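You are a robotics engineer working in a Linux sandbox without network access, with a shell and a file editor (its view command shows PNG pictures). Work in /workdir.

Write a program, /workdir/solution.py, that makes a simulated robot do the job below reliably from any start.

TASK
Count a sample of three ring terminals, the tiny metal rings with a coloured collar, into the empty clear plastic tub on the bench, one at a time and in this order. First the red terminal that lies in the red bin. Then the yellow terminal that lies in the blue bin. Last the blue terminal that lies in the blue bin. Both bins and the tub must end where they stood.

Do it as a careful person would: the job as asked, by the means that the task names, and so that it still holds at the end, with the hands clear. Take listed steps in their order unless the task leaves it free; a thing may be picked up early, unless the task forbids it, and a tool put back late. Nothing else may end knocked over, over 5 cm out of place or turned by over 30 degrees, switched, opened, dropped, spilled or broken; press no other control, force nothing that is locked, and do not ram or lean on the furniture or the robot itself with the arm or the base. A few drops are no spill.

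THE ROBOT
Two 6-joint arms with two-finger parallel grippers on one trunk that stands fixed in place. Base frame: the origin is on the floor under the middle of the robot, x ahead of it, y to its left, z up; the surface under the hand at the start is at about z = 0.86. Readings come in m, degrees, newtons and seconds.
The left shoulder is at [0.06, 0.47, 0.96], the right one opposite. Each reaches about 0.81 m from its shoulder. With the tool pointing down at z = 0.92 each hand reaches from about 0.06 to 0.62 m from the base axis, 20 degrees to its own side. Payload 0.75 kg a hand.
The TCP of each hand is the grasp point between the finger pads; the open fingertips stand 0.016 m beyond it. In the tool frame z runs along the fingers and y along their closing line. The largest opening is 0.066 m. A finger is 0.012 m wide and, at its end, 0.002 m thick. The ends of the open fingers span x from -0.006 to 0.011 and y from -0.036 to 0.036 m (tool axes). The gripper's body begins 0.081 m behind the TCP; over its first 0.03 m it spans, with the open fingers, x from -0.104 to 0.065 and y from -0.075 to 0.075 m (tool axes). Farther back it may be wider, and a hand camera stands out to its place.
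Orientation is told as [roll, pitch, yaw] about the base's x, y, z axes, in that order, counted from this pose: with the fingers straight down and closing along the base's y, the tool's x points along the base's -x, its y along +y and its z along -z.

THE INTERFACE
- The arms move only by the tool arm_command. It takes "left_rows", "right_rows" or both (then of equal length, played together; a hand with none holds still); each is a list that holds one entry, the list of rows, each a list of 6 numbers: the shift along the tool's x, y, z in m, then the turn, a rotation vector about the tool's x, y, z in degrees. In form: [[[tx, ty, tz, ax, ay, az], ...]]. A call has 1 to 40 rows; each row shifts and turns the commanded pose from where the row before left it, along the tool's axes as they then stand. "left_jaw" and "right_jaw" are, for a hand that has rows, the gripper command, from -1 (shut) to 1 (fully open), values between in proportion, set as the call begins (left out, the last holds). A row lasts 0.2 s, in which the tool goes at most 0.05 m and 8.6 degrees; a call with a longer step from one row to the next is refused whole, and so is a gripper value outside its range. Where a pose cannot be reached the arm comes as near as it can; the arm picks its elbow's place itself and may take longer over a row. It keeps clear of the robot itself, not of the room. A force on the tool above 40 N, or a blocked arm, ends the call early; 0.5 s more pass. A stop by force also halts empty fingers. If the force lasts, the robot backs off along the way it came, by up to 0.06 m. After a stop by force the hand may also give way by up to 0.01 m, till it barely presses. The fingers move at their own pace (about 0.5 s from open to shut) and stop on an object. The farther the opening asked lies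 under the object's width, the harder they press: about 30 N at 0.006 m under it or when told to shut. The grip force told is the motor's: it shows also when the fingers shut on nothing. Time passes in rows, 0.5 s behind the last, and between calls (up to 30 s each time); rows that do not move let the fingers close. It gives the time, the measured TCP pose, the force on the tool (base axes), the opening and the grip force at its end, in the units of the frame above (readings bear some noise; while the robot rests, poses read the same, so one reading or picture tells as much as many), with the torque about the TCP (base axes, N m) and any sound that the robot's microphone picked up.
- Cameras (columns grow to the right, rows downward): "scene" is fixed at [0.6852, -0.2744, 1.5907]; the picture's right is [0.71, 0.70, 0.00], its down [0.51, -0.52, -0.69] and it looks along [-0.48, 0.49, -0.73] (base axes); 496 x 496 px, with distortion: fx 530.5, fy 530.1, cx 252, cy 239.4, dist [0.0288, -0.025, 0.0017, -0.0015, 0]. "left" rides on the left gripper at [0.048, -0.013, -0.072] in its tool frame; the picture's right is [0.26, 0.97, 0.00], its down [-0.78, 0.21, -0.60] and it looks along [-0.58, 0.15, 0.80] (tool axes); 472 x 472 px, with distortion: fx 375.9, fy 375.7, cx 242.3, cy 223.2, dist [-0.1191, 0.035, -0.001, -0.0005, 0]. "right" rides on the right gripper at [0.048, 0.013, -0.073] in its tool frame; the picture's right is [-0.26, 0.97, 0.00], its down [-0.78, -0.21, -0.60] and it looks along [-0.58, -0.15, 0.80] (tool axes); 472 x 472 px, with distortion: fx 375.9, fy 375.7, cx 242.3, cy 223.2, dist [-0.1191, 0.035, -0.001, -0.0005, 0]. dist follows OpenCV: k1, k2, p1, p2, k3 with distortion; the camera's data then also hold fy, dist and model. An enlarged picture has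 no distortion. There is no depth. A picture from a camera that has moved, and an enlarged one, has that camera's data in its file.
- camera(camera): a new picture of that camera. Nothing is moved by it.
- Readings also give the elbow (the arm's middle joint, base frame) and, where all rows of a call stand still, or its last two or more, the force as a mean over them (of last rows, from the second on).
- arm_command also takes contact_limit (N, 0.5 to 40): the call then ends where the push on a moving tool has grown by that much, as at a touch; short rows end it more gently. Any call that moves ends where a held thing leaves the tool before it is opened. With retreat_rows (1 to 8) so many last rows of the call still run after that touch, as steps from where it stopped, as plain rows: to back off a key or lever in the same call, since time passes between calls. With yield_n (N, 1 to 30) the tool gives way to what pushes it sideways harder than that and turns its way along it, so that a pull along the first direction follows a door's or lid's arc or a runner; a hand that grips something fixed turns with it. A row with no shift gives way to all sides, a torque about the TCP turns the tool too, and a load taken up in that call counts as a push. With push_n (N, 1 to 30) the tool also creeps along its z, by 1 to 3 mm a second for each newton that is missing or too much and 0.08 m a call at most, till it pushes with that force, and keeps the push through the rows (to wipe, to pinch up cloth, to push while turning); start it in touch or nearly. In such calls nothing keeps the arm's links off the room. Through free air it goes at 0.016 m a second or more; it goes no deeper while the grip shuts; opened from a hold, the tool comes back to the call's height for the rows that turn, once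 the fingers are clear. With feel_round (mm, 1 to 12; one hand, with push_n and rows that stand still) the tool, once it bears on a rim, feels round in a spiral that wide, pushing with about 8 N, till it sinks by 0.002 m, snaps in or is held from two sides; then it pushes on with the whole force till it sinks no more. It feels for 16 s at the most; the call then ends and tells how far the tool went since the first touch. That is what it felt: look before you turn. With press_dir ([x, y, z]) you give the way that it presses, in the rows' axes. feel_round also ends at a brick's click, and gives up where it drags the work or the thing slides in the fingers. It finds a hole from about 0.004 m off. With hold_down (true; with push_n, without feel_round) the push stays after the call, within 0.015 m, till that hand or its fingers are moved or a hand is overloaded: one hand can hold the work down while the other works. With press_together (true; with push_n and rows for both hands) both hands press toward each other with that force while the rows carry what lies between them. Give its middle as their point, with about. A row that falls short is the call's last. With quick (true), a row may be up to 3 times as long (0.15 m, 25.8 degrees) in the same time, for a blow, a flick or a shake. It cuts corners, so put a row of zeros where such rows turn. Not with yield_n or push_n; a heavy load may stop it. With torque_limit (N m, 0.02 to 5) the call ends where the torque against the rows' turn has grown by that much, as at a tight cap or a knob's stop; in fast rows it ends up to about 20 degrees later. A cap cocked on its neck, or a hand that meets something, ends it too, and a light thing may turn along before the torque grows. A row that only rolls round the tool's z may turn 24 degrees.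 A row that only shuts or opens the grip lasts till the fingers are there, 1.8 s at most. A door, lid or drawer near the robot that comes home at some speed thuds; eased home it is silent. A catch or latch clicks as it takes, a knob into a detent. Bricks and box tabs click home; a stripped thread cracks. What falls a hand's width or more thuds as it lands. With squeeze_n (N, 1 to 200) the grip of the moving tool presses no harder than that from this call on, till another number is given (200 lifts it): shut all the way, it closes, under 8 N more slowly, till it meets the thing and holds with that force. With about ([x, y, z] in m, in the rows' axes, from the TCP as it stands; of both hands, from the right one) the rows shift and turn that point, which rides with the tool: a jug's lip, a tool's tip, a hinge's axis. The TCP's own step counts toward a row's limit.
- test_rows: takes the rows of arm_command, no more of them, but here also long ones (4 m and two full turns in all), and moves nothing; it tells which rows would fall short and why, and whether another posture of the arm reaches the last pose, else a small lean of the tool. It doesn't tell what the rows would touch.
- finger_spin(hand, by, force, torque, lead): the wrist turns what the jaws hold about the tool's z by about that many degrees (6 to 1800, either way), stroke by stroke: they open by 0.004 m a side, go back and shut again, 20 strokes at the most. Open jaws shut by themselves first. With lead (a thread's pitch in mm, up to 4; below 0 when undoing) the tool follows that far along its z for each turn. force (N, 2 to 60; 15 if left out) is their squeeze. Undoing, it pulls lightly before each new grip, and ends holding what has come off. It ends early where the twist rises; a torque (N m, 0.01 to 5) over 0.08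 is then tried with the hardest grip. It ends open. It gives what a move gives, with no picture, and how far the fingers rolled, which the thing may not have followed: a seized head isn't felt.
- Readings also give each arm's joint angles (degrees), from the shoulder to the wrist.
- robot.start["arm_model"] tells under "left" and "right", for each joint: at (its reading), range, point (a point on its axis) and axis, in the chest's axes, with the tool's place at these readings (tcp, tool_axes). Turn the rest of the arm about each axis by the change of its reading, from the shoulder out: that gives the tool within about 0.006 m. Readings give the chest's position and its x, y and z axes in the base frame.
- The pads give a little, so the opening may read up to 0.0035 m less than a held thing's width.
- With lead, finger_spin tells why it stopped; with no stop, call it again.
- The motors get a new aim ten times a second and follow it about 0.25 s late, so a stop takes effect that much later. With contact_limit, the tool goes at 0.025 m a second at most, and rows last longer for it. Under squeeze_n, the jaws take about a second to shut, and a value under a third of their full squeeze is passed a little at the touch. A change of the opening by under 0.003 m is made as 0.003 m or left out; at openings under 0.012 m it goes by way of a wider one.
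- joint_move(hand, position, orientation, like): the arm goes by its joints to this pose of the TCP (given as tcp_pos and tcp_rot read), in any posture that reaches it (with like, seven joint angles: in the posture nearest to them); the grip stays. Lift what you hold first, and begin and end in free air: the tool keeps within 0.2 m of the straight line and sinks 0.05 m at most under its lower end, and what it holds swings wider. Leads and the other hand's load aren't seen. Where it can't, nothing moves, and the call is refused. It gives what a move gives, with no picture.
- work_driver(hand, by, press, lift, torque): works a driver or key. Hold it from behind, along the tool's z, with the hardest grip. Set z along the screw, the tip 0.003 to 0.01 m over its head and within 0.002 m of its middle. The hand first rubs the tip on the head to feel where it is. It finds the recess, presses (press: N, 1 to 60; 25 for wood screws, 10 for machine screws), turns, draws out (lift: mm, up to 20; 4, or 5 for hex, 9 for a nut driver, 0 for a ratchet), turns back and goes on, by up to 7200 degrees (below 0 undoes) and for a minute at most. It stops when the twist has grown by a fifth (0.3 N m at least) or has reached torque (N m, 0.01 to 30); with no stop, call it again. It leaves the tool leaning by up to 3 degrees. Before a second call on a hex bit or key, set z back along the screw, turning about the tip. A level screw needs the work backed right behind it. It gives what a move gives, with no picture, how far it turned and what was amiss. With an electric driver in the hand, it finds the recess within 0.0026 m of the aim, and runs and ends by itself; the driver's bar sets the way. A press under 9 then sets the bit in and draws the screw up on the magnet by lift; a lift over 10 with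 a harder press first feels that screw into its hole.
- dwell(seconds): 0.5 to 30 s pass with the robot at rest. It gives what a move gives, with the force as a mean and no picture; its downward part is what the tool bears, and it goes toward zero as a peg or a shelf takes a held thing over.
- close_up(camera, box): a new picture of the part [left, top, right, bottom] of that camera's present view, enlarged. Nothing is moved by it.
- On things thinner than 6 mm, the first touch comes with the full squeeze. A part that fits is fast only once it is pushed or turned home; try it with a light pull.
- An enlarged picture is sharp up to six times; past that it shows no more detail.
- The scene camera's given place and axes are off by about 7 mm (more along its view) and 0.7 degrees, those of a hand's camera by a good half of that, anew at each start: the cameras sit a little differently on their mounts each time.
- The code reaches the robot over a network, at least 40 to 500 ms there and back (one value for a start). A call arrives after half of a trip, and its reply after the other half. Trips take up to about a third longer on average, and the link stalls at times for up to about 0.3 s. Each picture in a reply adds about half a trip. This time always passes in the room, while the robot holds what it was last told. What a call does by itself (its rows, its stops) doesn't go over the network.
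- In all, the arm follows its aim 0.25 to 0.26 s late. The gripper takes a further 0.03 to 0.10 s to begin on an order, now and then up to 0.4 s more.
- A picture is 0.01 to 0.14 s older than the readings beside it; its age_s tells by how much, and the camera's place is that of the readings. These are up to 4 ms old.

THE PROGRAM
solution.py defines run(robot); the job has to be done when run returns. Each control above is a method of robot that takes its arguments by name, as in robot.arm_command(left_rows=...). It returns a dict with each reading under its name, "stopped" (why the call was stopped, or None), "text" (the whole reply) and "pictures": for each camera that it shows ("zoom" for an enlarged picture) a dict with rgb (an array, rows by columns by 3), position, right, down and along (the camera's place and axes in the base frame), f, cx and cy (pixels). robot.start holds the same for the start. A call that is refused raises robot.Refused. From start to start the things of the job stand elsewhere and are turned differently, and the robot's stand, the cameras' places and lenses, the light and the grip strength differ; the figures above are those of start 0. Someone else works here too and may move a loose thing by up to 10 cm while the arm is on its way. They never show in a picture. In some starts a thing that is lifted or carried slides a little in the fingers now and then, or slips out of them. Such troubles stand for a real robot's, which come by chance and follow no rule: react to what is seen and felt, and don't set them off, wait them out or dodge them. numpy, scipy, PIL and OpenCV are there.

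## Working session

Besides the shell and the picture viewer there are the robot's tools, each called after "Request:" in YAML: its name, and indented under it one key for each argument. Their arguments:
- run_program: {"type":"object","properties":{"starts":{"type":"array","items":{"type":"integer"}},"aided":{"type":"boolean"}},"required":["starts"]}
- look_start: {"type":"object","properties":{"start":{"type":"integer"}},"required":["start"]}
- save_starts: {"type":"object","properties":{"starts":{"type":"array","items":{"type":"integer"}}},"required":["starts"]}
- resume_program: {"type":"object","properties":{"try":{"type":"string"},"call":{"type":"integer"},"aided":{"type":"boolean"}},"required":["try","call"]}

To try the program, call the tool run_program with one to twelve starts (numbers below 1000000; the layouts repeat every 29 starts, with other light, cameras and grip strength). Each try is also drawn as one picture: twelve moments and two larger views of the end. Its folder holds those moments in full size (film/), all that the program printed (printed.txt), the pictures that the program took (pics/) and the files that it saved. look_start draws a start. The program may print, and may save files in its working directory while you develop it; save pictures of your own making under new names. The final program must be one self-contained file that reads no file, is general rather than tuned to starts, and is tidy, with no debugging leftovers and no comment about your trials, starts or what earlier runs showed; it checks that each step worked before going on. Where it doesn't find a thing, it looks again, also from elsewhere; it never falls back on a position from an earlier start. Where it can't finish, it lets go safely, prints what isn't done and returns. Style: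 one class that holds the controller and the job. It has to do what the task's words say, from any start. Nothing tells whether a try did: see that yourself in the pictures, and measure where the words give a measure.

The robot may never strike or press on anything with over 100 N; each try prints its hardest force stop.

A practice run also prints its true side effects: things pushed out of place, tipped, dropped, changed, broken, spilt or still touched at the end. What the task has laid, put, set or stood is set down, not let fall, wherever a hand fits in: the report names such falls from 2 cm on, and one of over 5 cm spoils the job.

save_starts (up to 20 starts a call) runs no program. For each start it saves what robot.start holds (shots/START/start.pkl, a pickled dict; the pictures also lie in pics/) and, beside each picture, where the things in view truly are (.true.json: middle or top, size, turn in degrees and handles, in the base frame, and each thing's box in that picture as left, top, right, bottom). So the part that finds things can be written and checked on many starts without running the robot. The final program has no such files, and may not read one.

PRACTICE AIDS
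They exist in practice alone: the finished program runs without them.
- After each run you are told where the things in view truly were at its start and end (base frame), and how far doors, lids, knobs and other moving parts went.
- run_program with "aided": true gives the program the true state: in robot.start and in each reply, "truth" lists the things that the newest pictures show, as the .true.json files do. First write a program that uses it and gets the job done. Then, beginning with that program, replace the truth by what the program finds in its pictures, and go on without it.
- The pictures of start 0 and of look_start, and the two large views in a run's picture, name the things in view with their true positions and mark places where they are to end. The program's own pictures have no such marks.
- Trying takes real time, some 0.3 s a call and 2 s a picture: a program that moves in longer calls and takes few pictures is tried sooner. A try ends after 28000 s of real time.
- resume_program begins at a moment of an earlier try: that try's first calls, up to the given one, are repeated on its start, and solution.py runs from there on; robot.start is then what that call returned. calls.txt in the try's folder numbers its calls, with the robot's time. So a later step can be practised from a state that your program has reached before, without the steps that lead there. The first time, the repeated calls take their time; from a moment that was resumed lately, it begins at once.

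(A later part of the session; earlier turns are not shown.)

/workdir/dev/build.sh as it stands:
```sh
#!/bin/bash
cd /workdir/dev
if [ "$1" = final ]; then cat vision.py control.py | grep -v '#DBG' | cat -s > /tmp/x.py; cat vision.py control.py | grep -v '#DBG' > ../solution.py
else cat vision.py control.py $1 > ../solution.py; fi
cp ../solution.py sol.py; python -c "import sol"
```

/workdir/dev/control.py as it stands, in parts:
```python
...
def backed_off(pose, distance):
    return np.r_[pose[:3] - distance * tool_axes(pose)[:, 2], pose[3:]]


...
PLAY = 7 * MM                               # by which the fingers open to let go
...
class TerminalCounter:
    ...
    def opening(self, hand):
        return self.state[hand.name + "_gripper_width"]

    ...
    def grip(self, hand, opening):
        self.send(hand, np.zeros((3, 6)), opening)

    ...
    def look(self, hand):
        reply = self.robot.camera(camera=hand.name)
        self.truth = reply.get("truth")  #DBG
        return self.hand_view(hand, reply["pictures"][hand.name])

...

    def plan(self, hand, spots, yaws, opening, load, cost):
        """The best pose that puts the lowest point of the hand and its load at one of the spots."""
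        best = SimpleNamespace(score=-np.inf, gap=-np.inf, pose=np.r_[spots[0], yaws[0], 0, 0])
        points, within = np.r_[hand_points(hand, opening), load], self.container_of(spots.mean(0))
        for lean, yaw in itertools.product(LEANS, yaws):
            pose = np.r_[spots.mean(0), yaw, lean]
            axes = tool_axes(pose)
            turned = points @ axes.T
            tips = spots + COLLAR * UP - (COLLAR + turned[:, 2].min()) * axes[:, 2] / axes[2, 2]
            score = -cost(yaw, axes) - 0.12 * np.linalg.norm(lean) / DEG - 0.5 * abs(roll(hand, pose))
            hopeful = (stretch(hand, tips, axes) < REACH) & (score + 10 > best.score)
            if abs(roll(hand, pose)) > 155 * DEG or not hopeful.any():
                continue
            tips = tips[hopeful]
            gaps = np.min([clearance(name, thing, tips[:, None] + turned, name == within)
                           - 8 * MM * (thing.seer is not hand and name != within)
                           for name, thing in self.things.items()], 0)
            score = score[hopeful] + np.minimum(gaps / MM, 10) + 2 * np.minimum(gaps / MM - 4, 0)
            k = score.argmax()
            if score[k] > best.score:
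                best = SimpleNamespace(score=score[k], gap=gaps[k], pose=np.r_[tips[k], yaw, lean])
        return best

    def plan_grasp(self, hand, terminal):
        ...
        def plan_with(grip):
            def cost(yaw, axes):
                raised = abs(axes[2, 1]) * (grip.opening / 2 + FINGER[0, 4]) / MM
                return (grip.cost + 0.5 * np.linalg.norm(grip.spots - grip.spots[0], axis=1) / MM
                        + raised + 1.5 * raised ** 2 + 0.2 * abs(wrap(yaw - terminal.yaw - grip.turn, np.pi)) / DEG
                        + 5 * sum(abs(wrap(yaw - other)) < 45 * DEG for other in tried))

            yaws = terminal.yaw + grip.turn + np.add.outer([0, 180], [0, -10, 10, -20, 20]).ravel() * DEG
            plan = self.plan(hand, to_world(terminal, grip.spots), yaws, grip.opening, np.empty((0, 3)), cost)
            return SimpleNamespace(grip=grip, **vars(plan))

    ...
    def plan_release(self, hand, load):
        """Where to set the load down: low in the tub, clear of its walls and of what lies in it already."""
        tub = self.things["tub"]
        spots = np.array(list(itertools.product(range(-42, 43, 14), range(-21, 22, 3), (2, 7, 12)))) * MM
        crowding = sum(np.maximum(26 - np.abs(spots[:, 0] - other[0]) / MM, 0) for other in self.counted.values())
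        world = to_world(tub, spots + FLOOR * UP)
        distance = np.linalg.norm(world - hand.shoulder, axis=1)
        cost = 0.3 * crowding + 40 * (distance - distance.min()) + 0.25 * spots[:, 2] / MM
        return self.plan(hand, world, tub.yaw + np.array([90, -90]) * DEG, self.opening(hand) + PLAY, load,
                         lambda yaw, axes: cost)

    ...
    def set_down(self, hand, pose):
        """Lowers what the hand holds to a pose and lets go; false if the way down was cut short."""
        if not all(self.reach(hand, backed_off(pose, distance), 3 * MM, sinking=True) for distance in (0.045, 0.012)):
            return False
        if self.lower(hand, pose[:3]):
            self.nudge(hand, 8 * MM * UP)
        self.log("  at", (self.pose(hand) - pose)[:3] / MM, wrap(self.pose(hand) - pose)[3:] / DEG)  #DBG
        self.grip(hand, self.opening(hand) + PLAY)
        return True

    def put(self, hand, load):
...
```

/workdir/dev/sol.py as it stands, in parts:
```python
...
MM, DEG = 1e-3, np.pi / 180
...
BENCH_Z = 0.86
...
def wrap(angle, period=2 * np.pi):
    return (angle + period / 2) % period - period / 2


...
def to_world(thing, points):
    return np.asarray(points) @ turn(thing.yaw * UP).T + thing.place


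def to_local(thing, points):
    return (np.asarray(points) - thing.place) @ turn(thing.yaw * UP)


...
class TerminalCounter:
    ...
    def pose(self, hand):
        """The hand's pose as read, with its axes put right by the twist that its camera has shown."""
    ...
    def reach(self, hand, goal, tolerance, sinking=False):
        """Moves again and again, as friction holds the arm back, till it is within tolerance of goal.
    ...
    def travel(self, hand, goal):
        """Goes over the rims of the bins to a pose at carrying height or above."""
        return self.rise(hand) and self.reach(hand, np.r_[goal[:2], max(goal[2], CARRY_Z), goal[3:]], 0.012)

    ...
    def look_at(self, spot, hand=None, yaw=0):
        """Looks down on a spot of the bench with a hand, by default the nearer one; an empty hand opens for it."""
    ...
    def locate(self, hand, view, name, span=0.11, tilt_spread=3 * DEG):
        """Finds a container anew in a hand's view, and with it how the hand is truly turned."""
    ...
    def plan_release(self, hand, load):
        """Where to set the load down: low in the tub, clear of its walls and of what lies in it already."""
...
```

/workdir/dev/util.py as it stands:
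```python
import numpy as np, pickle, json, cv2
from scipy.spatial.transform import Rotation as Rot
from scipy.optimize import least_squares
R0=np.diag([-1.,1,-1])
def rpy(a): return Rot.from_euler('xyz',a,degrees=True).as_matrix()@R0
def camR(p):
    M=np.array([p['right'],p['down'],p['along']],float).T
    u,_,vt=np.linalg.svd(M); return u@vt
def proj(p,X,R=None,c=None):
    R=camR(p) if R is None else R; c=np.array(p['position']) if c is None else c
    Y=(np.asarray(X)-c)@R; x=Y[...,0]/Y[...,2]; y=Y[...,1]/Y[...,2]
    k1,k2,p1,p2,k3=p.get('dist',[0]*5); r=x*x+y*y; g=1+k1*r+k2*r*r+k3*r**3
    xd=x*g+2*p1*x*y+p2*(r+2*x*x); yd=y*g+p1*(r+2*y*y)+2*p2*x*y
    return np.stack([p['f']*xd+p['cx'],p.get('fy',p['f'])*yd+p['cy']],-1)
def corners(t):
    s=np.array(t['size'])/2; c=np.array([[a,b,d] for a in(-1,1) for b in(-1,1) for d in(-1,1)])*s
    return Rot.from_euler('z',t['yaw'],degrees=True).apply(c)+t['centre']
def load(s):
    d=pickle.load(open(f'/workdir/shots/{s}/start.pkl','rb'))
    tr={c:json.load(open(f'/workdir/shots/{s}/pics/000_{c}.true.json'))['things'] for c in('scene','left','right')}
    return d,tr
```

Request:
run_program:
  starts: [16]
  aided: true

```text
start 16: the program ran to its end; ended at 95 s after 95 calls; force stops 0; side effects: none; picture: runs/019_start16/film.png
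truly, at the start (base frame, m): ring terminal middle [0.42, 0.27, 0.867], turned -90.0 degrees; weighing tub middle [0.372, 0.068, 0.89], turned 174.0 degrees; ring terminal middle [0.42, -0.19, 0.867], turned -90.0 degrees; ring terminal middle [0.42, -0.15, 0.867], turned -90.0 degrees; red REJECTS bin middle [0.42, 0.27, 0.905], turned -90.0 degrees; blue COUNT bin middle [0.42, -0.17, 0.905], turned -90.0 degrees; press lever middle [0.668, 0.344, 1.14], turned to -0.0 degrees (shut 0.0, open 70.0); test splice middle [0.577, 0.35, 0.868], turned -89.0 degrees; sleeved busbar middle [0.585, -0.185, 0.869], turned -92.0 degrees; press ram middle [0.665, 0.38, 1.015], slid to -0.0 (shut 0.0, open 0.038); sleeved busbar middle [0.637, -0.185, 0.869], turned -92.0 degrees
truly, at the end (base frame, m): ring terminal middle [0.334, 0.058, 0.867], turned 172.0 degrees; weighing tub middle [0.361, 0.065, 0.89], turned 176.0 degrees; ring terminal middle [0.42, -0.19, 0.867], turned -90.0 degrees; ring terminal middle [0.42, -0.15, 0.867], turned -90.0 degrees; red REJECTS bin middle [0.42, 0.271, 0.905], turned -90.0 degrees; test splice middle [0.577, 0.5, 0.868], turned -94.0 degrees; blue COUNT bin middle [0.42, -0.17, 0.905], turned -90.0 degrees; test splice middle [0.577, 0.35, 0.868], turned -89.0 degrees; digital scale tare button middle [0.614, -0.605, 0.879], slid to -0.0 (shut 0.0, open 0.002); sponge middle [0.61, -0.36, 0.876]
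truly, parts that move: press lever turns from 0 (shut) to 70 (open) degrees: -0 at the start, -0 to -0 on the way, -0 at the end; press ram slides from 0 (shut) to 38 (open) mm: -0 at the start, -0 to -0 on the way, -0 at the end; counter reset button slides from 0 (shut) to 3 (open) mm: -0 at the start, -0 to -0 on the way, -0 at the end; oven tray slides from 0 (shut) to 165 (open) mm: 0 at the start, 0 to 0 on the way, 0 at the end; oven temperature dial turns from 0 (shut) to 240 (open) degrees: 0 at the start, 0 to 0 on the way, 0 at the end; oven switch turns from -25 (shut) to 25 (open) degrees: -25 at the start, -25 to -25 on the way, -25 at the end; digital scale tare button slides from 0 (shut) to 2 (open) mm: -0 at the start, -0 to -0 on the way, -0 at the end

  tip [ -12. -205.    5.] F [-7.  4. -6.] tub [0. 0. 0.]
  tip [ -14. -204.    7.] F [-3.  0. -8.] tub [0. 0. 0.]
  tip [ -16. -203.   15.] F [-1.  0. -7.] tub [0. 0. 0.]
  tip [ -16. -204.   22.] F [-2.  1. -8.] tub [0. 0. 0.]
  tip [ -15. -204.   31.] F [-2.  0. -8.] tub [0. 0. 0.]
  tip [ -16. -204.  125.] F [-1. -0. -9.] tub [0. 0. 0.]
  tip [30. -5. 92.] F [ 4. -4.  6.] tub [0. 0. 0.]
  tip [ 30.  -5. 120.] F [-12.  18.  -7.] tub [0. 0. 0.]
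  tip [ 25.  -5. 130.] F [-13.  20.  -9.] tub [0. 0. 0.]
  tip [28. -3. 95.] F [ 5. -6.  7.] tub [0. 0. 0.]
  tip [27. -2. 52.] F [ 3. -4.  6.] tub [0. 0. 0.]
  tip [28. -2. 19.] F [ 4. -4.  8.] tub [0. 0. 1.]
  tip [28. -3. 17.] F [ 3. -4.  6.] tub [-3.  1.  0.]
  tip [28. -3. 15.] F [ 4. -5.  7.] tub [-3.  1.  0.]
  tip [28. -4. 13.] F [ 2. -2.  6.] tub [-5.  0.  0.]
  tip [28. -3. 11.] F [ 2. -3.  6.] tub [-6.  0.  0.]
  tip [28. -3.  9.] F [ 3. -4.  8.] tub [-6.  0.  1.]
  tip [28. -3.  8.] F [ 1. -0.  7.] tub [-6. -1.  1.]
  tip [27. -2.  7.] F [ 2. -1.  9.] tub [-6. -1.  1.]
  tip [27. -2.  7.] F [ 4. -5. 12.] tub [-6. -2.  1.]
  tip [28. -3.  7.] F [-7. 12.  1.] tub [-6. -1.  0.]
  tip [29. -3.  7.] F [-6.  9.  0.] tub [-11.  -3.   0.]
  tip [31. -5.  8.] F [-10.  14.  -4.] tub [-11.  -3.   0.]
  tip [30. -5. 10.] F [ 2. -1. -3.] tub [-11.  -3.   0.]
  tip [30. -5. 11.] F [-1.  2. -8.] tub [-11.  -3.   0.]
  tip [30. -3. 20.] F [ 2. -2. -6.] tub [-11.  -3.   0.]
  tip [30. -3. 27.] F [-2.  2. -8.] tub [-11.  -3.   0.]
  tip [29. -4. 35.] F [-1.  2. -9.] tub [-11.  -3.   0.]
  tip [ 28.  -3. 128.] F [-1.  2. -8.] tub [-11.  -3.   0.]Not done: probe. Terminals not in the tub: red, yellow, blue.
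```

```bash
cd /workdir/dev; cat > p11.py <<'E'

class Probe(TerminalCounter):
    def truths_now(self, hand):
        T = self.robot.camera(camera=hand.name)["truth"]
        T = sum(T.values(), []) if isinstance(T, dict) else T
        tub = [t for t in T if "tub" in t["name"]][0]
        tub = SimpleNamespace(place=np.r_[tub["centre"][:2], BENCH_Z], yaw=tub["yaw"] * DEG)
        tip = self.pose(hand)[:3]
        term = min([t for t in T if "terminal" in t["name"]], key=lambda t: np.linalg.norm(t["centre"] - tip))
        return tub, np.array(term["centre"])

    def put(self, hand, load):
        _, view = self.look_at(self.things["tub"].place, hand, self.plan_release(hand, load).pose[3])
        self.locate(hand, view, "tub")
        yaw = self.plan_release(hand, load).pose[3]
        print("twist", np.round(Rotation.from_matrix(hand.twist).as_rotvec(degrees=True), 1), "load mid", np.round(load.mean(0) / MM, 1))
        tub, term = self.truths_now(hand)
        print("hand yaw in tub", wrap(yaw - tub.yaw) / DEG, "bias", np.round((self.things["tub"].place - tub.place) / MM, 1))
        bias = self.things["tub"].place - tub.place
        self.travel(hand, np.r_[to_world(tub, [0, 0, 0.125]) + bias, yaw, 0, 0])
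        for h in (40, 25, 12):
            for way, first in (((1, 0), 25), ((-1, 0), 25), ((0, 1), 0), ((0, -1), 0)):
                tub, term = self.truths_now(hand)
                for r in range(first, 90, 6):
                    self.reach(hand, np.r_[to_world(tub, np.array([way[0] * r, way[1] * r, h]) * MM) + bias, yaw, 0, 0], 3 * MM, sinking=True)
                    now, term = self.truths_now(hand)
                    if np.linalg.norm(now.place - tub.place) > 3 * MM:
                        break
                print(h, way, "terminal", np.round(to_local(now, term) / MM), "tip read", np.round(to_local(now, self.pose(hand)[:3] - bias) / MM), "tub moved", np.round(to_local(tub, now.place) / MM), round((now.yaw - tub.yaw) / DEG))
                self.reach(hand, np.r_[to_world(now, np.array([0, 0, h]) * MM) + bias, yaw, 0, 0], 3 * MM, sinking=True)
        raise RuntimeError("probe")


def run(robot):
    Probe(robot).run()
E
./build.sh p11.py; python -c "
import json,glob
for t in json.load(open(glob.glob('/workdir/shots/0/pics/*scene.true.json')[0])):
    if 'tub' in str(t): print(t)
" | cut -c1-400
```

```text
(no output)
```

Request:
run_program:
  starts: [0]
  aided: true

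```text
start 0: the program ran to its end; ended at 243 s after 197 calls; force stops 1, the hardest at 40 N; side effects: none; picture: runs/020_start0/film.png
truly, at the start (base frame, m): ring terminal middle [0.37, 0.32, 0.867], turned -90.0 degrees; weighing tub middle [0.303, 0.108, 0.89], turned -7.0 degrees; ring terminal middle [0.37, -0.14, 0.867], turned -90.0 degrees; ring terminal middle [0.37, -0.1, 0.867], turned -90.0 degrees; blue COUNT bin middle [0.37, -0.12, 0.905], turned -90.0 degrees; red REJECTS bin middle [0.37, 0.32, 0.905], turned -90.0 degrees; sleeved busbar middle [0.535, -0.135, 0.869], turned -92.0 degrees; press lever middle [0.618, 0.394, 1.14], turned to -0.0 degrees (shut 0.0, open 70.0); sleeved busbar middle [0.587, -0.135, 0.869], turned -92.0 degrees; test splice middle [0.527, 0.4, 0.868], turned -89.0 degrees; sleeved busbar middle [0.639, -0.135, 0.869], turned -87.0 degrees; sponge middle [0.56, -0.31, 0.876]
truly, at the end (base frame, m): ring terminal middle [0.369, 0.323, 0.867], turned -90.0 degrees; weighing tub middle [0.301, 0.118, 0.89], turned -2.0 degrees; ring terminal middle [0.37, -0.14, 0.867], turned -90.0 degrees; ring terminal middle [0.37, -0.1, 0.867], turned -90.0 degrees; red REJECTS bin middle [0.369, 0.323, 0.905], turned -90.0 degrees; test splice middle [0.527, 0.55, 0.868], turned -94.0 degrees; test splice middle [0.527, 0.4, 0.868], turned -89.0 degrees; digital scale tare button middle [0.564, -0.555, 0.879], slid to -0.0 (shut 0.0, open 0.002); rubber stamp middle [0.57, -0.67, 0.899], turned -85.0 degrees
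truly, parts that move: press lever turns from 0 (shut) to 70 (open) degrees: -0 at the start, -0 to -0 on the way, -0 at the end; oven temperature dial turns from 0 (shut) to 240 (open) degrees: 0 at the start, 0 to 0 on the way, 0 at the end; press ram slides from 0 (shut) to 38 (open) mm: -0 at the start, -0 to -0 on the way, -0 at the end; counter reset button slides from 0 (shut) to 3 (open) mm: -0 at the start, -0 to -0 on the way, -0 at the end; oven tray slides from 0 (shut) to 165 (open) mm: 0 at the start, 0 to 0 on the way, 0 at the end; oven switch turns from -25 (shut) to 25 (open) degrees: -25 at the start, -25 to -25 on the way, -25 at the end; digital scale tare button slides from 0 (shut) to 2 (open) mm: -0 at the start, -0 to -0 on the way, -0 at the end
twist [-4.1  5.3  0.8] load mid [-5.  -0.2 -0. ]
hand yaw in tub -89.75336679509475 bias [10.6  3.2 -3.8]
40 (1, 0) terminal [58. -4. 36.] tip read [54.  1. 36.] tub moved [ 7. -1.  0.] 1
40 (-1, 0) terminal [-52.  -5.  24.] tip read [-53.  -0.  26.] tub moved [-7.  1.  0.] 1
40 (0, 1) terminal [ 4. 15. 12.] tip read [ 1. 20. 13.] tub moved [1. 4. 0.] 1
40 (0, -1) terminal [  3. -18.  13.] tip read [  0. -13.  14.] tub moved [ 0. -4.  0.] -1
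25 (1, 0) terminal [44. -5.  7.] tip read [40. -0.  8.] tub moved [ 3. -1.  0.] 0
25 (-1, 0) terminal [40. -5.  7.] tip read [40. -0.  7.] tub moved [-66.  -3.   0.] 1
25 (0, 1) terminal [ 1. 16.  0.] tip read [ 2. 20. -1.] tub moved [-1.  4.  0.] 2
25 (0, -1) terminal [ -1. -15.  -3.] tip read [ -2. -11.  -1.] tub moved [ 1. -7.  0.] -5
12 (1, 0) terminal [ 1. -7.  0.] tip read [ 1. -3.  1.] tub moved [27.  2.  0.] 0
12 (-1, 0) terminal [-16.  -7.  -8.] tip read [-16.  -2.  -7.] tub moved [-13.   3.   0.] -1
12 (0, 1) terminal [-13.  -6.  -2.] tip read [-13.  -1.  -1.] tub moved [7. 1. 0.] -1
12 (0, -1) terminal [-20.  -7.   7.] tip read [-21.  -2.   7.] tub moved [23.  0.  0.] -1
Not done: probe. Terminals not in the tub: red, yellow, blue.
```

```bash
cd /workdir/dev; python - <<'E'
s=open('control.py').read()
s=s.replace('''    def plan(self, hand, spots, yaws, opening, load, cost):
        """The best pose that puts the lowest point of the hand and its load at one of the spots."""''','''    def plan(self, hand, spots, yaws, opening, load, cost, ample):
        """The best pose that puts the lowest point of the hand and its load at a spot; gaps count up to ample."""''')
s=s.replace("(score + 10 > best.score)","(score + ample / MM > best.score)")
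s=s.replace("np.minimum(gaps / MM, 10) + 2","np.minimum(gaps, ample) / MM + 2")
s=s.replace("grip.opening, np.empty((0, 3)), cost)","grip.opening, np.empty((0, 3)), cost, 10 * MM)")
s=s.replace('''                         lambda yaw, axes: cost)''','''                         lambda yaw, axes: cost, 14 * MM)''')
s=s.replace("range(-42, 43, 14), range(-21, 22, 3)","range(-40, 41, 10), range(-21, 22, 3)")
s=s.replace("np.maximum(26 - np.abs","np.maximum(20 - np.abs")
s=s.replace("cost = 0.3 * crowding + 40 * (distance - distance.min()) + 0.25 * spots[:, 2] / MM",
"cost = 0.4 * crowding + 40 * (distance - distance.min()) + 0.25 * spots[:, 2] / MM + 60 * np.abs(spots[:, 0])")
s=s.replace('''        if not all(self.reach(hand, backed_off(pose, distance), 3 * MM, sinking=True) for distance in (0.045, 0.012)):
''','''        self.reach(hand, backed_off(pose, 0.055), 3 * MM, sinking=True); self.look(hand)  #DBG
        if not all(self.reach(hand, backed_off(pose, distance), 3 * MM, sinking=True) for distance in (0.045, 0.012)):
''')
s=s.replace('''        self.grip(hand, self.opening(hand) + PLAY)
        return True
''','''        self.look(hand)  #DBG
        self.grip(hand, self.opening(hand) + PLAY)
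        return True
''')
open('control.py','w').write(s)
E
./build.sh; cat t_plan2.py
```

```text
import sol
from sol import *
from util import load
np.set_printoptions(precision=0,suppress=True,linewidth=200)
for s in range(20):
    d,tr=load(s); T=sum(tr.values(),[])
    t=[t for t in T if 'tub' in t['name']][0]; b=[t for t in T if 'COUNT' in t['name']][0]
    print(s,np.array(t['centre'][:2])*1e3,t['yaw'],np.array(b['centre'][:2])*1e3,'dR %.0f dL %.0f'%(1e3*np.hypot(t['centre'][0]-.06,t['centre'][1]+.47),1e3*np.hypot(t['centre'][0]-.06,t['centre'][1]-.47)))
for reach,z in((0.58,7),(0.58,14),(0.59,14)):
  sol.REACH=reach; print(reach,z)
  for s in (0,15,16,14,13):
    d,tr=load(s); T=sum(tr.values(),[])
    c=TerminalCounter(SimpleNamespace(start=d))
    for n,k,o in(('tub','tub',0),('red bin','REJ',90),('blue bin','COUNT',90)):
        t=[t for t in T if k in t['name']][0]; c.things[n]=SimpleNamespace(place=np.r_[t['centre'][:2],.86],yaw=(t['yaw']+o)*DEG,seer=None)
    tub=c.things['tub']; h=c.hands[1]; o=''
    spots=np.array([[x,y,FLOOR+z*MM] for x in(-12,0,12) for y in np.arange(-24,25,2)])*[MM,MM,1]
    for nm,ld,yaws in(('fwd',1,[90,-90]),('rev',-1,[90,-90]),('along',1,[0,180]),('any',1,np.arange(0,360,15))):
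        load_=np.array([[8,-3,.7],[8,3,.7],[-23,-5,.7],[-23,5,.7]])*MM*[ld,1,1]+[ld*0.003,0,0]
        p,g=c.plan(h,to_world(tub,spots),tub.yaw+np.array(yaws)*DEG,np.r_[hand_points(h,0.0125),load_],lambda *a:np.zeros(len(spots))); l=to_local(tub,p[:3])
        o+=f" | {nm} {l[:2]*1e3} y{wrap(p[3]-tub.yaw)/DEG:.0f} roll{roll(h,p)/DEG:.0f} lean{np.linalg.norm(p[4:])/DEG:.0f} gap{g*1e3:.0f}"
    print(s,o)
```

Request:
run_program:
  starts: [3,4,5,6,7,8,9,16]
  aided: true

```text
start 3: the program ran to its end; ended at 289 s after 182 calls; force stops 0; side effects: none; picture: runs/021_start3/film.png
truly, at the start (base frame, m): ring terminal middle [0.321, 0.22, 0.867], turned -90.0 degrees; weighing tub middle [0.279, 0.016, 0.89], turned -103.0 degrees; ring terminal middle [0.32, -0.24, 0.867], turned -90.0 degrees; ring terminal middle [0.32, -0.2, 0.867], turned -90.0 degrees; blue COUNT bin middle [0.32, -0.22, 0.905], turned -90.0 degrees; red REJECTS bin middle [0.32, 0.22, 0.905], turned -90.0 degrees; sleeved busbar middle [0.485, -0.235, 0.869], turned -92.0 degrees; press lever middle [0.568, 0.294, 1.14], turned to -0.0 degrees (shut 0.0, open 70.0); sleeved busbar middle [0.537, -0.235, 0.869], turned -92.0 degrees; test splice middle [0.477, 0.3, 0.868], turned -89.0 degrees; press ram middle [0.565, 0.33, 1.015], slid to -0.0 (shut 0.0, open 0.038); sleeved busbar middle [0.589, -0.235, 0.869], turned -87.0 degrees; oven temperature dial middle [0.675, -0.085, 0.96], turned to 0.0 degrees (shut 0.0, open 240.0)
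truly, at the end (base frame, m): ring terminal middle [0.289, 0.007, 0.867], turned -100.0 degrees; weighing tub middle [0.281, 0.011, 0.89], turned -101.0 degrees; ring terminal middle [0.29, -0.031, 0.867], turned -119.0 degrees; ring terminal middle [0.288, 0.031, 0.867], turned -100.0 degrees; sponge middle [0.51, -0.41, 0.876]; red REJECTS bin middle [0.318, 0.225, 0.905], turned -90.0 degrees; blue COUNT bin middle [0.319, -0.221, 0.905], turned -90.0 degrees; digital scale tare button middle [0.514, -0.655, 0.879], slid to -0.0 (shut 0.0, open 0.002); press ram middle [0.565, 0.33, 1.015], slid to -0.0 (shut 0.0, open 0.038); test splice middle [0.477, 0.3, 0.868], turned -89.0 degrees; digital scale middle [0.6, -0.6, 0.869], turned -90.0 degrees; sleeved busbar middle [0.485, -0.235, 0.869], turned -92.0 degrees
truly, parts that move: press lever turns from 0 (shut) to 70 (open) degrees: -0 at the start, -0 to -0 on the way, -0 at the end; press ram slides from 0 (shut) to 38 (open) mm: -0 at the start, -0 to -0 on the way, -0 at the end; oven temperature dial turns from 0 (shut) to 240 (open) degrees: 0 at the start, 0 to 0 on the way, 0 at the end; digital scale tare button slides from 0 (shut) to 2 (open) mm: -0 at the start, -0 to -0 on the way, -0 at the end; oven tray slides from 0 (shut) to 165 (open) mm: 0 at the start, 0 to 0 on the way, 0 at the end; counter reset button slides from 0 (shut) to 3 (open) mm: -0 at the start, -0 to -0 on the way, -0 at the end; oven switch turns from -25 (shut) to 25 (open) degrees: -25 at the start, -25 to -25 on the way, -25 at the end; printer switch turns from -25 (shut) to 25 (open) degrees: -25 at the start, -25 to -25 on the way, -25 at the end
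The red, the yellow and the blue terminal are in the tub.

start 4: the program ran to its end; ended at 556 s after 241 calls; force stops 9, the hardest at 46 N; side effects: blue bin was pushed out of place; picture: runs/021_start4/film.png
truly, at the start (base frame, m): ring terminal middle [0.371, 0.22, 0.867], turned -90.0 degrees; weighing tub middle [0.319, 0.04, 0.89], turned -98.0 degrees; ring terminal middle [0.37, -0.24, 0.867], turned -90.0 degrees; ring terminal middle [0.37, -0.2, 0.867], turned -90.0 degrees; blue COUNT bin middle [0.37, -0.22, 0.905], turned -90.0 degrees; red REJECTS bin middle [0.37, 0.22, 0.905], turned -90.0 degrees; sleeved busbar middle [0.535, -0.235, 0.869], turned -92.0 degrees; press lever middle [0.618, 0.294, 1.14], turned to -0.0 degrees (shut 0.0, open 70.0); sleeved busbar middle [0.587, -0.235, 0.869], turned -92.0 degrees; test splice middle [0.527, 0.3, 0.868], turned -89.0 degrees; press ram middle [0.615, 0.33, 1.015], slid to -0.0 (shut 0.0, open 0.038)
truly, at the end (base frame, m): ring terminal middle [0.325, 0.037, 0.867], turned -98.0 degrees; weighing tub middle [0.318, 0.041, 0.89], turned -98.0 degrees; ring terminal middle [0.25, -0.311, 0.867], turned -98.0 degrees; ring terminal middle [0.301, -0.264, 0.867], turned -92.0 degrees; blue COUNT bin middle [0.3, -0.285, 0.905], turned -92.0 degrees; red REJECTS bin middle [0.37, 0.22, 0.905], turned -90.0 degrees; sponge middle [0.56, -0.41, 0.876]; digital scale tare button middle [0.564, -0.655, 0.879], slid to -0.0 (shut 0.0, open 0.002); test splice middle [0.527, 0.3, 0.868], turned -89.0 degrees; sleeved busbar middle [0.535, -0.235, 0.869], turned -92.0 degrees; rubber stamp middle [0.57, -0.77, 0.899], turned -85.0 degrees
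truly, parts that move: press lever turns from 0 (shut) to 70 (open) degrees: -0 at the start, -0 to -0 on the way, -0 at the end; press ram slides from 0 (shut) to 38 (open) mm: -0 at the start, -0 to -0 on the way, -0 at the end; counter reset button slides from 0 (shut) to 3 (open) mm: -0 at the start, -0 to -0 on the way, -0 at the end; oven tray slides from 0 (shut) to 165 (open) mm: 0 at the start, 0 to 0 on the way, 0 at the end; oven temperature dial turns from 0 (shut) to 240 (open) degrees: 0 at the start, 0 to 0 on the way, 0 at the end; oven switch turns from -25 (shut) to 25 (open) degrees: -25 at the start, -25 to -25 on the way, -25 at the end; printer switch turns from -25 (shut) to 25 (open) degrees: -25 at the start, -25 to -25 on the way, -25 at the end; print button slides from 0 (shut) to 3 (open) mm: -0 at the start, -0 to -0 on the way, -0 at the end
Not done: could not bring the yellow terminal into the tub. Terminals not in the tub: yellow, blue.

start 5: the program ran to its end; ended at 245 s after 180 calls; force stops 0; side effects: none; picture: runs/021_start5/film.png
truly, at the start (base frame, m): ring terminal middle [0.32, 0.22, 0.867], turned -90.0 degrees; weighing tub middle [0.259, 0.047, 0.89], turned -19.0 degrees; ring terminal middle [0.32, -0.24, 0.867], turned -90.0 degrees; ring terminal middle [0.32, -0.2, 0.867], turned -90.0 degrees; red REJECTS bin middle [0.32, 0.22, 0.905], turned -90.0 degrees; blue COUNT bin middle [0.32, -0.22, 0.905], turned -90.0 degrees; press lever middle [0.568, 0.294, 1.14], turned to -0.0 degrees (shut 0.0, open 70.0); sleeved busbar middle [0.485, -0.235, 0.869], turned -92.0 degrees; test splice middle [0.477, 0.3, 0.868], turned -89.0 degrees; press ram middle [0.565, 0.33, 1.015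], slid to -0.0 (shut 0.0, open 0.038); sleeved busbar middle [0.537, -0.235, 0.869], turned -92.0 degrees; sponge middle [0.51, -0.41, 0.876]; sleeved busbar middle [0.589, -0.235, 0.869], turned -87.0 degrees
truly, at the end (base frame, m): ring terminal middle [0.251, 0.032, 0.867], turned 160.0 degrees; weighing tub middle [0.256, 0.044, 0.89], turned -19.0 degrees; ring terminal middle [0.277, 0.041, 0.867], turned -19.0 degrees; ring terminal middle [0.236, 0.053, 0.867], turned -20.0 degrees; sponge middle [0.51, -0.41, 0.876]; blue COUNT bin middle [0.319, -0.224, 0.905], turned -90.0 degrees; red REJECTS bin middle [0.32, 0.22, 0.905], turned -90.0 degrees; digital scale tare button middle [0.514, -0.655, 0.879], slid to -0.0 (shut 0.0, open 0.002); press lever middle [0.568, 0.294, 1.14], turned to -0.0 degrees (shut 0.0, open 70.0); sleeved busbar middle [0.485, -0.235, 0.869], turned -92.0 degrees; digital scale middle [0.6, -0.6, 0.869], turned -90.0 degrees; rubber stamp middle [0.52, -0.77, 0.899], turned -85.0 degrees; sleeved busbar middle [0.537, -0.235, 0.869], turned -92.0 degrees
truly, parts that move: press lever turns from 0 (shut) to 70 (open) degrees: -0 at the start, -0 to -0 on the way, -0 at the end; press ram slides from 0 (shut) to 38 (open) mm: -0 at the start, -0 to -0 on the way, -0 at the end; counter reset button slides from 0 (shut) to 3 (open) mm: -0 at the start, -0 to -0 on the way, -0 at the end; oven tray slides from 0 (shut) to 165 (open) mm: 0 at the start, 0 to 0 on the way, 0 at the end; oven temperature dial turns from 0 (shut) to 240 (open) degrees: 0 at the start, 0 to 0 on the way, 0 at the end; oven switch turns from -25 (shut) to 25 (open) degrees: -25 at the start, -25 to -25 on the way, -25 at the end; printer switch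 turns from -25 (shut) to 25 (open) degrees: -25 at the start, -25 to -25 on the way, -25 at the end; print button slides from 0 (shut) to 3 (open) mm: -0 at the start, -0 to -0 on the way, -0 at the end
The red, the yellow and the blue terminal are in the tub.

start 6: the program ran to its end; ended at 296 s after 187 calls; force stops 0; side effects: none; picture: runs/021_start6/film.png
truly, at the start (base frame, m): ring terminal middle [0.421, 0.22, 0.867], turned -90.0 degrees; weighing tub middle [0.397, 0.039, 0.89], turned 18.0 degrees; ring terminal middle [0.42, -0.24, 0.867], turned -90.0 degrees; ring terminal middle [0.42, -0.2, 0.867], turned -90.0 degrees; blue COUNT bin middle [0.42, -0.22, 0.905], turned -90.0 degrees; red REJECTS bin middle [0.42, 0.22, 0.905], turned -90.0 degrees; sleeved busbar middle [0.585, -0.235, 0.869], turned -92.0 degrees; sleeved busbar middle [0.637, -0.235, 0.869], turned -92.0 degrees
truly, at the end (base frame, m): ring terminal middle [0.393, 0.042, 0.867], turned 23.0 degrees; weighing tub middle [0.394, 0.036, 0.89], turned 18.0 degrees; ring terminal middle [0.374, 0.03, 0.867], turned -157.0 degrees; ring terminal middle [0.415, 0.041, 0.867], turned -163.0 degrees; blue COUNT bin middle [0.419, -0.221, 0.905], turned -90.0 degrees; red REJECTS bin middle [0.421, 0.222, 0.905], turned -90.0 degrees; sponge middle [0.61, -0.41, 0.876]; digital scale tare button middle [0.614, -0.655, 0.879], slid to -0.0 (shut 0.0, open 0.002)
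truly, parts that move: press ram slides from 0 (shut) to 38 (open) mm: -0 at the start, -0 to -0 on the way, -0 at the end; press lever turns from 0 (shut) to 70 (open) degrees: -0 at the start, -0 to -0 on the way, -0 at the end; counter reset button slides from 0 (shut) to 3 (open) mm: -0 at the start, -0 to -0 on the way, -0 at the end; oven tray slides from 0 (shut) to 165 (open) mm: 0 at the start, 0 to 0 on the way, 0 at the end; oven temperature dial turns from 0 (shut) to 240 (open) degrees: 0 at the start, 0 to 0 on the way, 0 at the end; oven switch turns from -25 (shut) to 25 (open) degrees: -25 at the start, -25 to -25 on the way, -25 at the end; digital scale tare button slides from 0 (shut) to 2 (open) mm: -0 at the start, -0 to -0 on the way, -0 at the end; printer switch turns from -25 (shut) to 25 (open) degrees: -25 at the start, -25 to -25 on the way, -25 at the end
The red, the yellow and the blue terminal are in the tub.

start 7: the program ran to its end; ended at 273 s after 191 calls; force stops 0; side effects: none; picture: runs/021_start7/film.png
truly, at the start (base frame, m): ring terminal middle [0.371, 0.27, 0.867], turned -90.0 degrees; weighing tub middle [0.322, -0.008, 0.89], turned -12.0 degrees; ring terminal middle [0.37, -0.19, 0.867], turned -90.0 degrees; ring terminal middle [0.37, -0.15, 0.867], turned -90.0 degrees; blue COUNT bin middle [0.37, -0.17, 0.905], turned -90.0 degrees; red REJECTS bin middle [0.37, 0.27, 0.905], turned -90.0 degrees; sleeved busbar middle [0.535, -0.185, 0.869], turned -92.0 degrees; sleeved busbar middle [0.587, -0.185, 0.869], turned -92.0 degrees; press lever middle [0.618, 0.344, 1.14], turned to -0.0 degrees (shut 0.0, open 70.0); test splice middle [0.527, 0.35, 0.868], turned -89.0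 degrees; sponge middle [0.56, -0.36, 0.876]; press ram middle [0.615, 0.38, 1.015], slid to -0.0 (shut 0.0, open 0.038); sleeved busbar middle [0.639, -0.185, 0.869], turned -87.0 degrees
truly, at the end (base frame, m): ring terminal middle [0.318, -0.014, 0.867], turned 168.0 degrees; weighing tub middle [0.322, -0.008, 0.89], turned -12.0 degrees; ring terminal middle [0.339, -0.005, 0.867], turned -13.0 degrees; ring terminal middle [0.292, 0.006, 0.867], turned -12.0 degrees; red REJECTS bin middle [0.369, 0.27, 0.905], turned -90.0 degrees; digital scale tare button middle [0.564, -0.605, 0.879], slid to -0.0 (shut 0.0, open 0.002); test splice middle [0.527, 0.35, 0.868], turned -89.0 degrees; sponge middle [0.56, -0.36, 0.876]; press lever middle [0.618, 0.344, 1.14], turned to -0.0 degrees (shut 0.0, open 70.0); blue COUNT bin middle [0.369, -0.172, 0.905], turned -89.0 degrees; rubber stamp middle [0.57, -0.72, 0.899], turned -85.0 degrees
truly, parts that move: press lever turns from 0 (shut) to 70 (open) degrees: -0 at the start, -0 to -0 on the way, -0 at the end; press ram slides from 0 (shut) to 38 (open) mm: -0 at the start, -0 to -0 on the way, -0 at the end; digital scale tare button slides from 0 (shut) to 2 (open) mm: -0 at the start, -0 to -0 on the way, -0 at the end; oven tray slides from 0 (shut) to 165 (open) mm: 0 at the start, 0 to 0 on the way, 0 at the end; counter reset button slides from 0 (shut) to 3 (open) mm: -0 at the start, -0 to -0 on the way, -0 at the end; oven temperature dial turns from 0 (shut) to 240 (open) degrees: 0 at the start, 0 to 0 on the way, 0 at the end; oven switch turns from -25 (shut) to 25 (open) degrees: -25 at the start, -25 to -25 on the way, -25 at the end; printer switch turns from -25 (shut) to 25 (open)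 degrees: -25 at the start, -25 to -25 on the way, -25 at the end
The red, the yellow and the blue terminal are in the tub.

start 8: the program ran to its end; ended at 291 s after 198 calls; force stops 0; side effects: none; picture: runs/021_start8/film.png
truly, at the start (base frame, m): ring terminal middle [0.371, 0.22, 0.867], turned -90.0 degrees; weighing tub middle [0.293, 0.043, 0.89], turned 75.0 degrees; ring terminal middle [0.37, -0.24, 0.867], turned -90.0 degrees; ring terminal middle [0.37, -0.2, 0.867], turned -90.0 degrees; blue COUNT bin middle [0.37, -0.22, 0.905], turned -90.0 degrees; red REJECTS bin middle [0.37, 0.22, 0.905], turned -90.0 degrees; sleeved busbar middle [0.535, -0.235, 0.869], turned -92.0 degrees; sleeved busbar middle [0.587, -0.235, 0.869], turned -92.0 degrees; sponge middle [0.56, -0.41, 0.876]; press lever middle [0.618, 0.294, 1.14], turned to -0.0 degrees (shut 0.0, open 70.0); test splice middle [0.527, 0.3, 0.868], turned -89.0 degrees; sleeved busbar middle [0.639, -0.235, 0.869], turned -87.0 degrees; press ram middle [0.615, 0.33, 1.015], slid to -0.0 (shut 0.0, open 0.038)
truly, at the end (base frame, m): ring terminal middle [0.312, 0.029, 0.867], turned -105.0 degrees; weighing tub middle [0.308, 0.035, 0.89], turned 78.0 degrees; ring terminal middle [0.306, 0.006, 0.867], turned -103.0 degrees; ring terminal middle [0.309, 0.06, 0.867], turned -102.0 degrees; test splice middle [0.527, 0.45, 0.868], turned -94.0 degrees; red REJECTS bin middle [0.37, 0.22, 0.905], turned -90.0 degrees; blue COUNT bin middle [0.369, -0.221, 0.905], turned -90.0 degrees; sponge middle [0.56, -0.41, 0.876]; digital scale tare button middle [0.564, -0.655, 0.879], slid to -0.0 (shut 0.0, open 0.002); test splice middle [0.527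, 0.3, 0.868], turned -89.0 degrees
truly, parts that move: press lever turns from 0 (shut) to 70 (open) degrees: -0 at the start, -0 to -0 on the way, -0 at the end; press ram slides from 0 (shut) to 38 (open) mm: -0 at the start, -0 to -0 on the way, -0 at the end; digital scale tare button slides from 0 (shut) to 2 (open) mm: -0 at the start, -0 to -0 on the way, -0 at the end; oven temperature dial turns from 0 (shut) to 240 (open) degrees: 0 at the start, 0 to 0 on the way, 0 at the end; oven tray slides from 0 (shut) to 165 (open) mm: 0 at the start, 0 to 0 on the way, 0 at the end; oven switch turns from -25 (shut) to 25 (open) degrees: -25 at the start, -25 to -25 on the way, -25 at the end; printer switch turns from -25 (shut) to 25 (open) degrees: -25 at the start, -25 to -25 on the way, -25 at the end; print button slides from 0 (shut) to 3 (open) mm: -0 at the start, -0 to -0 on the way, -0 at the end
The red, the yellow and the blue terminal are in the tub.

start 9: the program ran to its end; ended at 267 s after 178 calls; force stops 0; side effects: none; picture: runs/021_start9/film.png
truly, at the start (base frame, m): ring terminal middle [0.32, 0.27, 0.867], turned -90.0 degrees; weighing tub middle [0.281, 0.014, 0.89], turned 97.0 degrees; ring terminal middle [0.32, -0.19, 0.867], turned -90.0 degrees; ring terminal middle [0.32, -0.15, 0.867], turned -90.0 degrees; blue COUNT bin middle [0.32, -0.17, 0.905], turned -90.0 degrees; red REJECTS bin middle [0.32, 0.27, 0.905], turned -90.0 degrees; sleeved busbar middle [0.485, -0.185, 0.869], turned -92.0 degrees; sleeved busbar middle [0.537, -0.185, 0.869], turned -92.0 degrees; press lever middle [0.568, 0.344, 1.14], turned to -0.0 degrees (shut 0.0, open 70.0); test splice middle [0.477, 0.35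, 0.868], turned -89.0 degrees; sleeved busbar middle [0.589, -0.185, 0.869], turned -87.0 degrees; sponge middle [0.51, -0.36, 0.876]; oven temperature dial middle [0.675, -0.035, 0.96], turned to 0.0 degrees (shut 0.0, open 240.0)
truly, at the end (base frame, m): ring terminal middle [0.284, 0.017, 0.867], turned -83.0 degrees; weighing tub middle [0.28, 0.015, 0.89], turned 97.0 degrees; ring terminal middle [0.287, -0.005, 0.867], turned -83.0 degrees; ring terminal middle [0.282, 0.036, 0.867], turned -83.0 degrees; test splice middle [0.477, 0.5, 0.868], turned -94.0 degrees; red REJECTS bin middle [0.319, 0.271, 0.905], turned -90.0 degrees; digital scale tare button middle [0.514, -0.605, 0.879], slid to -0.0 (shut 0.0, open 0.002); test splice middle [0.477, 0.35, 0.868], turned -89.0 degrees; sponge middle [0.51, -0.36, 0.876]; rubber stamp middle [0.52, -0.72, 0.899], turned -85.0 degrees; blue COUNT bin middle [0.319, -0.171, 0.905], turned -90.0 degrees; digital scale middle [0.6, -0.55, 0.869], turned -90.0 degrees
truly, parts that move: press lever turns from 0 (shut) to 70 (open) degrees: -0 at the start, -0 to -0 on the way, -0 at the end; oven temperature dial turns from 0 (shut) to 240 (open) degrees: 0 at the start, 0 to 0 on the way, 0 at the end; press ram slides from 0 (shut) to 38 (open) mm: -0 at the start, -0 to -0 on the way, -0 at the end; counter reset button slides from 0 (shut) to 3 (open) mm: -0 at the start, -0 to -0 on the way, -0 at the end; oven tray slides from 0 (shut) to 165 (open) mm: 0 at the start, 0 to 0 on the way, 0 at the end; oven switch turns from -25 (shut) to 25 (open) degrees: -25 at the start, -25 to -25 on the way, -25 at the end; printer switch turns from -25 (shut) to 25 (open) degrees: -25 at the start, -25 to -25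 on the way, -25 at the end; print button slides from 0 (shut) to 3 (open) mm: -0 at the start, -0 to -0 on the way, -0 at the end
The red, the yellow and the blue terminal are in the tub.

start 16: the program ran to its end; ended at 254 s after 178 calls; force stops 0; side effects: none; picture: runs/021_start16/film.png
truly, at the start (base frame, m): ring terminal middle [0.42, 0.27, 0.867], turned -90.0 degrees; weighing tub middle [0.372, 0.068, 0.89], turned 174.0 degrees; ring terminal middle [0.42, -0.19, 0.867], turned -90.0 degrees; ring terminal middle [0.42, -0.15, 0.867], turned -90.0 degrees; red REJECTS bin middle [0.42, 0.27, 0.905], turned -90.0 degrees; blue COUNT bin middle [0.42, -0.17, 0.905], turned -90.0 degrees; press lever middle [0.668, 0.344, 1.14], turned to -0.0 degrees (shut 0.0, open 70.0); test splice middle [0.577, 0.35, 0.868], turned -89.0 degrees; sleeved busbar middle [0.585, -0.185, 0.869], turned -92.0 degrees; press ram middle [0.665, 0.38, 1.015], slid to -0.0 (shut 0.0, open 0.038); sleeved busbar middle [0.637, -0.185, 0.869], turned -92.0 degrees
truly, at the end (base frame, m): ring terminal middle [0.371, 0.06, 0.867], turned 174.0 degrees; weighing tub middle [0.372, 0.068, 0.89], turned 174.0 degrees; ring terminal middle [0.354, 0.086, 0.867], turned -5.0 degrees; ring terminal middle [0.326, 0.09, 0.867], turned 173.0 degrees; red REJECTS bin middle [0.419, 0.27, 0.905], turned -90.0 degrees; test splice middle [0.577, 0.5, 0.868], turned -94.0 degrees; digital scale tare button middle [0.614, -0.605, 0.879], slid to -0.0 (shut 0.0, open 0.002); blue COUNT bin middle [0.42, -0.17, 0.905], turned -90.0 degrees; test splice middle [0.577, 0.35, 0.868], turned -89.0 degrees; sponge middle [0.61, -0.36, 0.876]
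truly, parts that move: press lever turns from 0 (shut) to 70 (open) degrees: -0 at the start, -0 to -0 on the way, -0 at the end; press ram slides from 0 (shut) to 38 (open) mm: -0 at the start, -0 to -0 on the way, -0 at the end; counter reset button slides from 0 (shut) to 3 (open) mm: -0 at the start, -0 to -0 on the way, -0 at the end; oven tray slides from 0 (shut) to 165 (open) mm: 0 at the start, 0 to 0 on the way, 0 at the end; oven temperature dial turns from 0 (shut) to 240 (open) degrees: 0 at the start, 0 to 0 on the way, 0 at the end; oven switch turns from -25 (shut) to 25 (open) degrees: -25 at the start, -25 to -25 on the way, -25 at the end; digital scale tare button slides from 0 (shut) to 2 (open) mm: -0 at the start, -0 to -0 on the way, -0 at the end; printer switch turns from -25 (shut) to 25 (open) degrees: -25 at the start, -25 to -25 on the way, -25 at the end
The red, the yellow and the blue terminal are in the tub.
```

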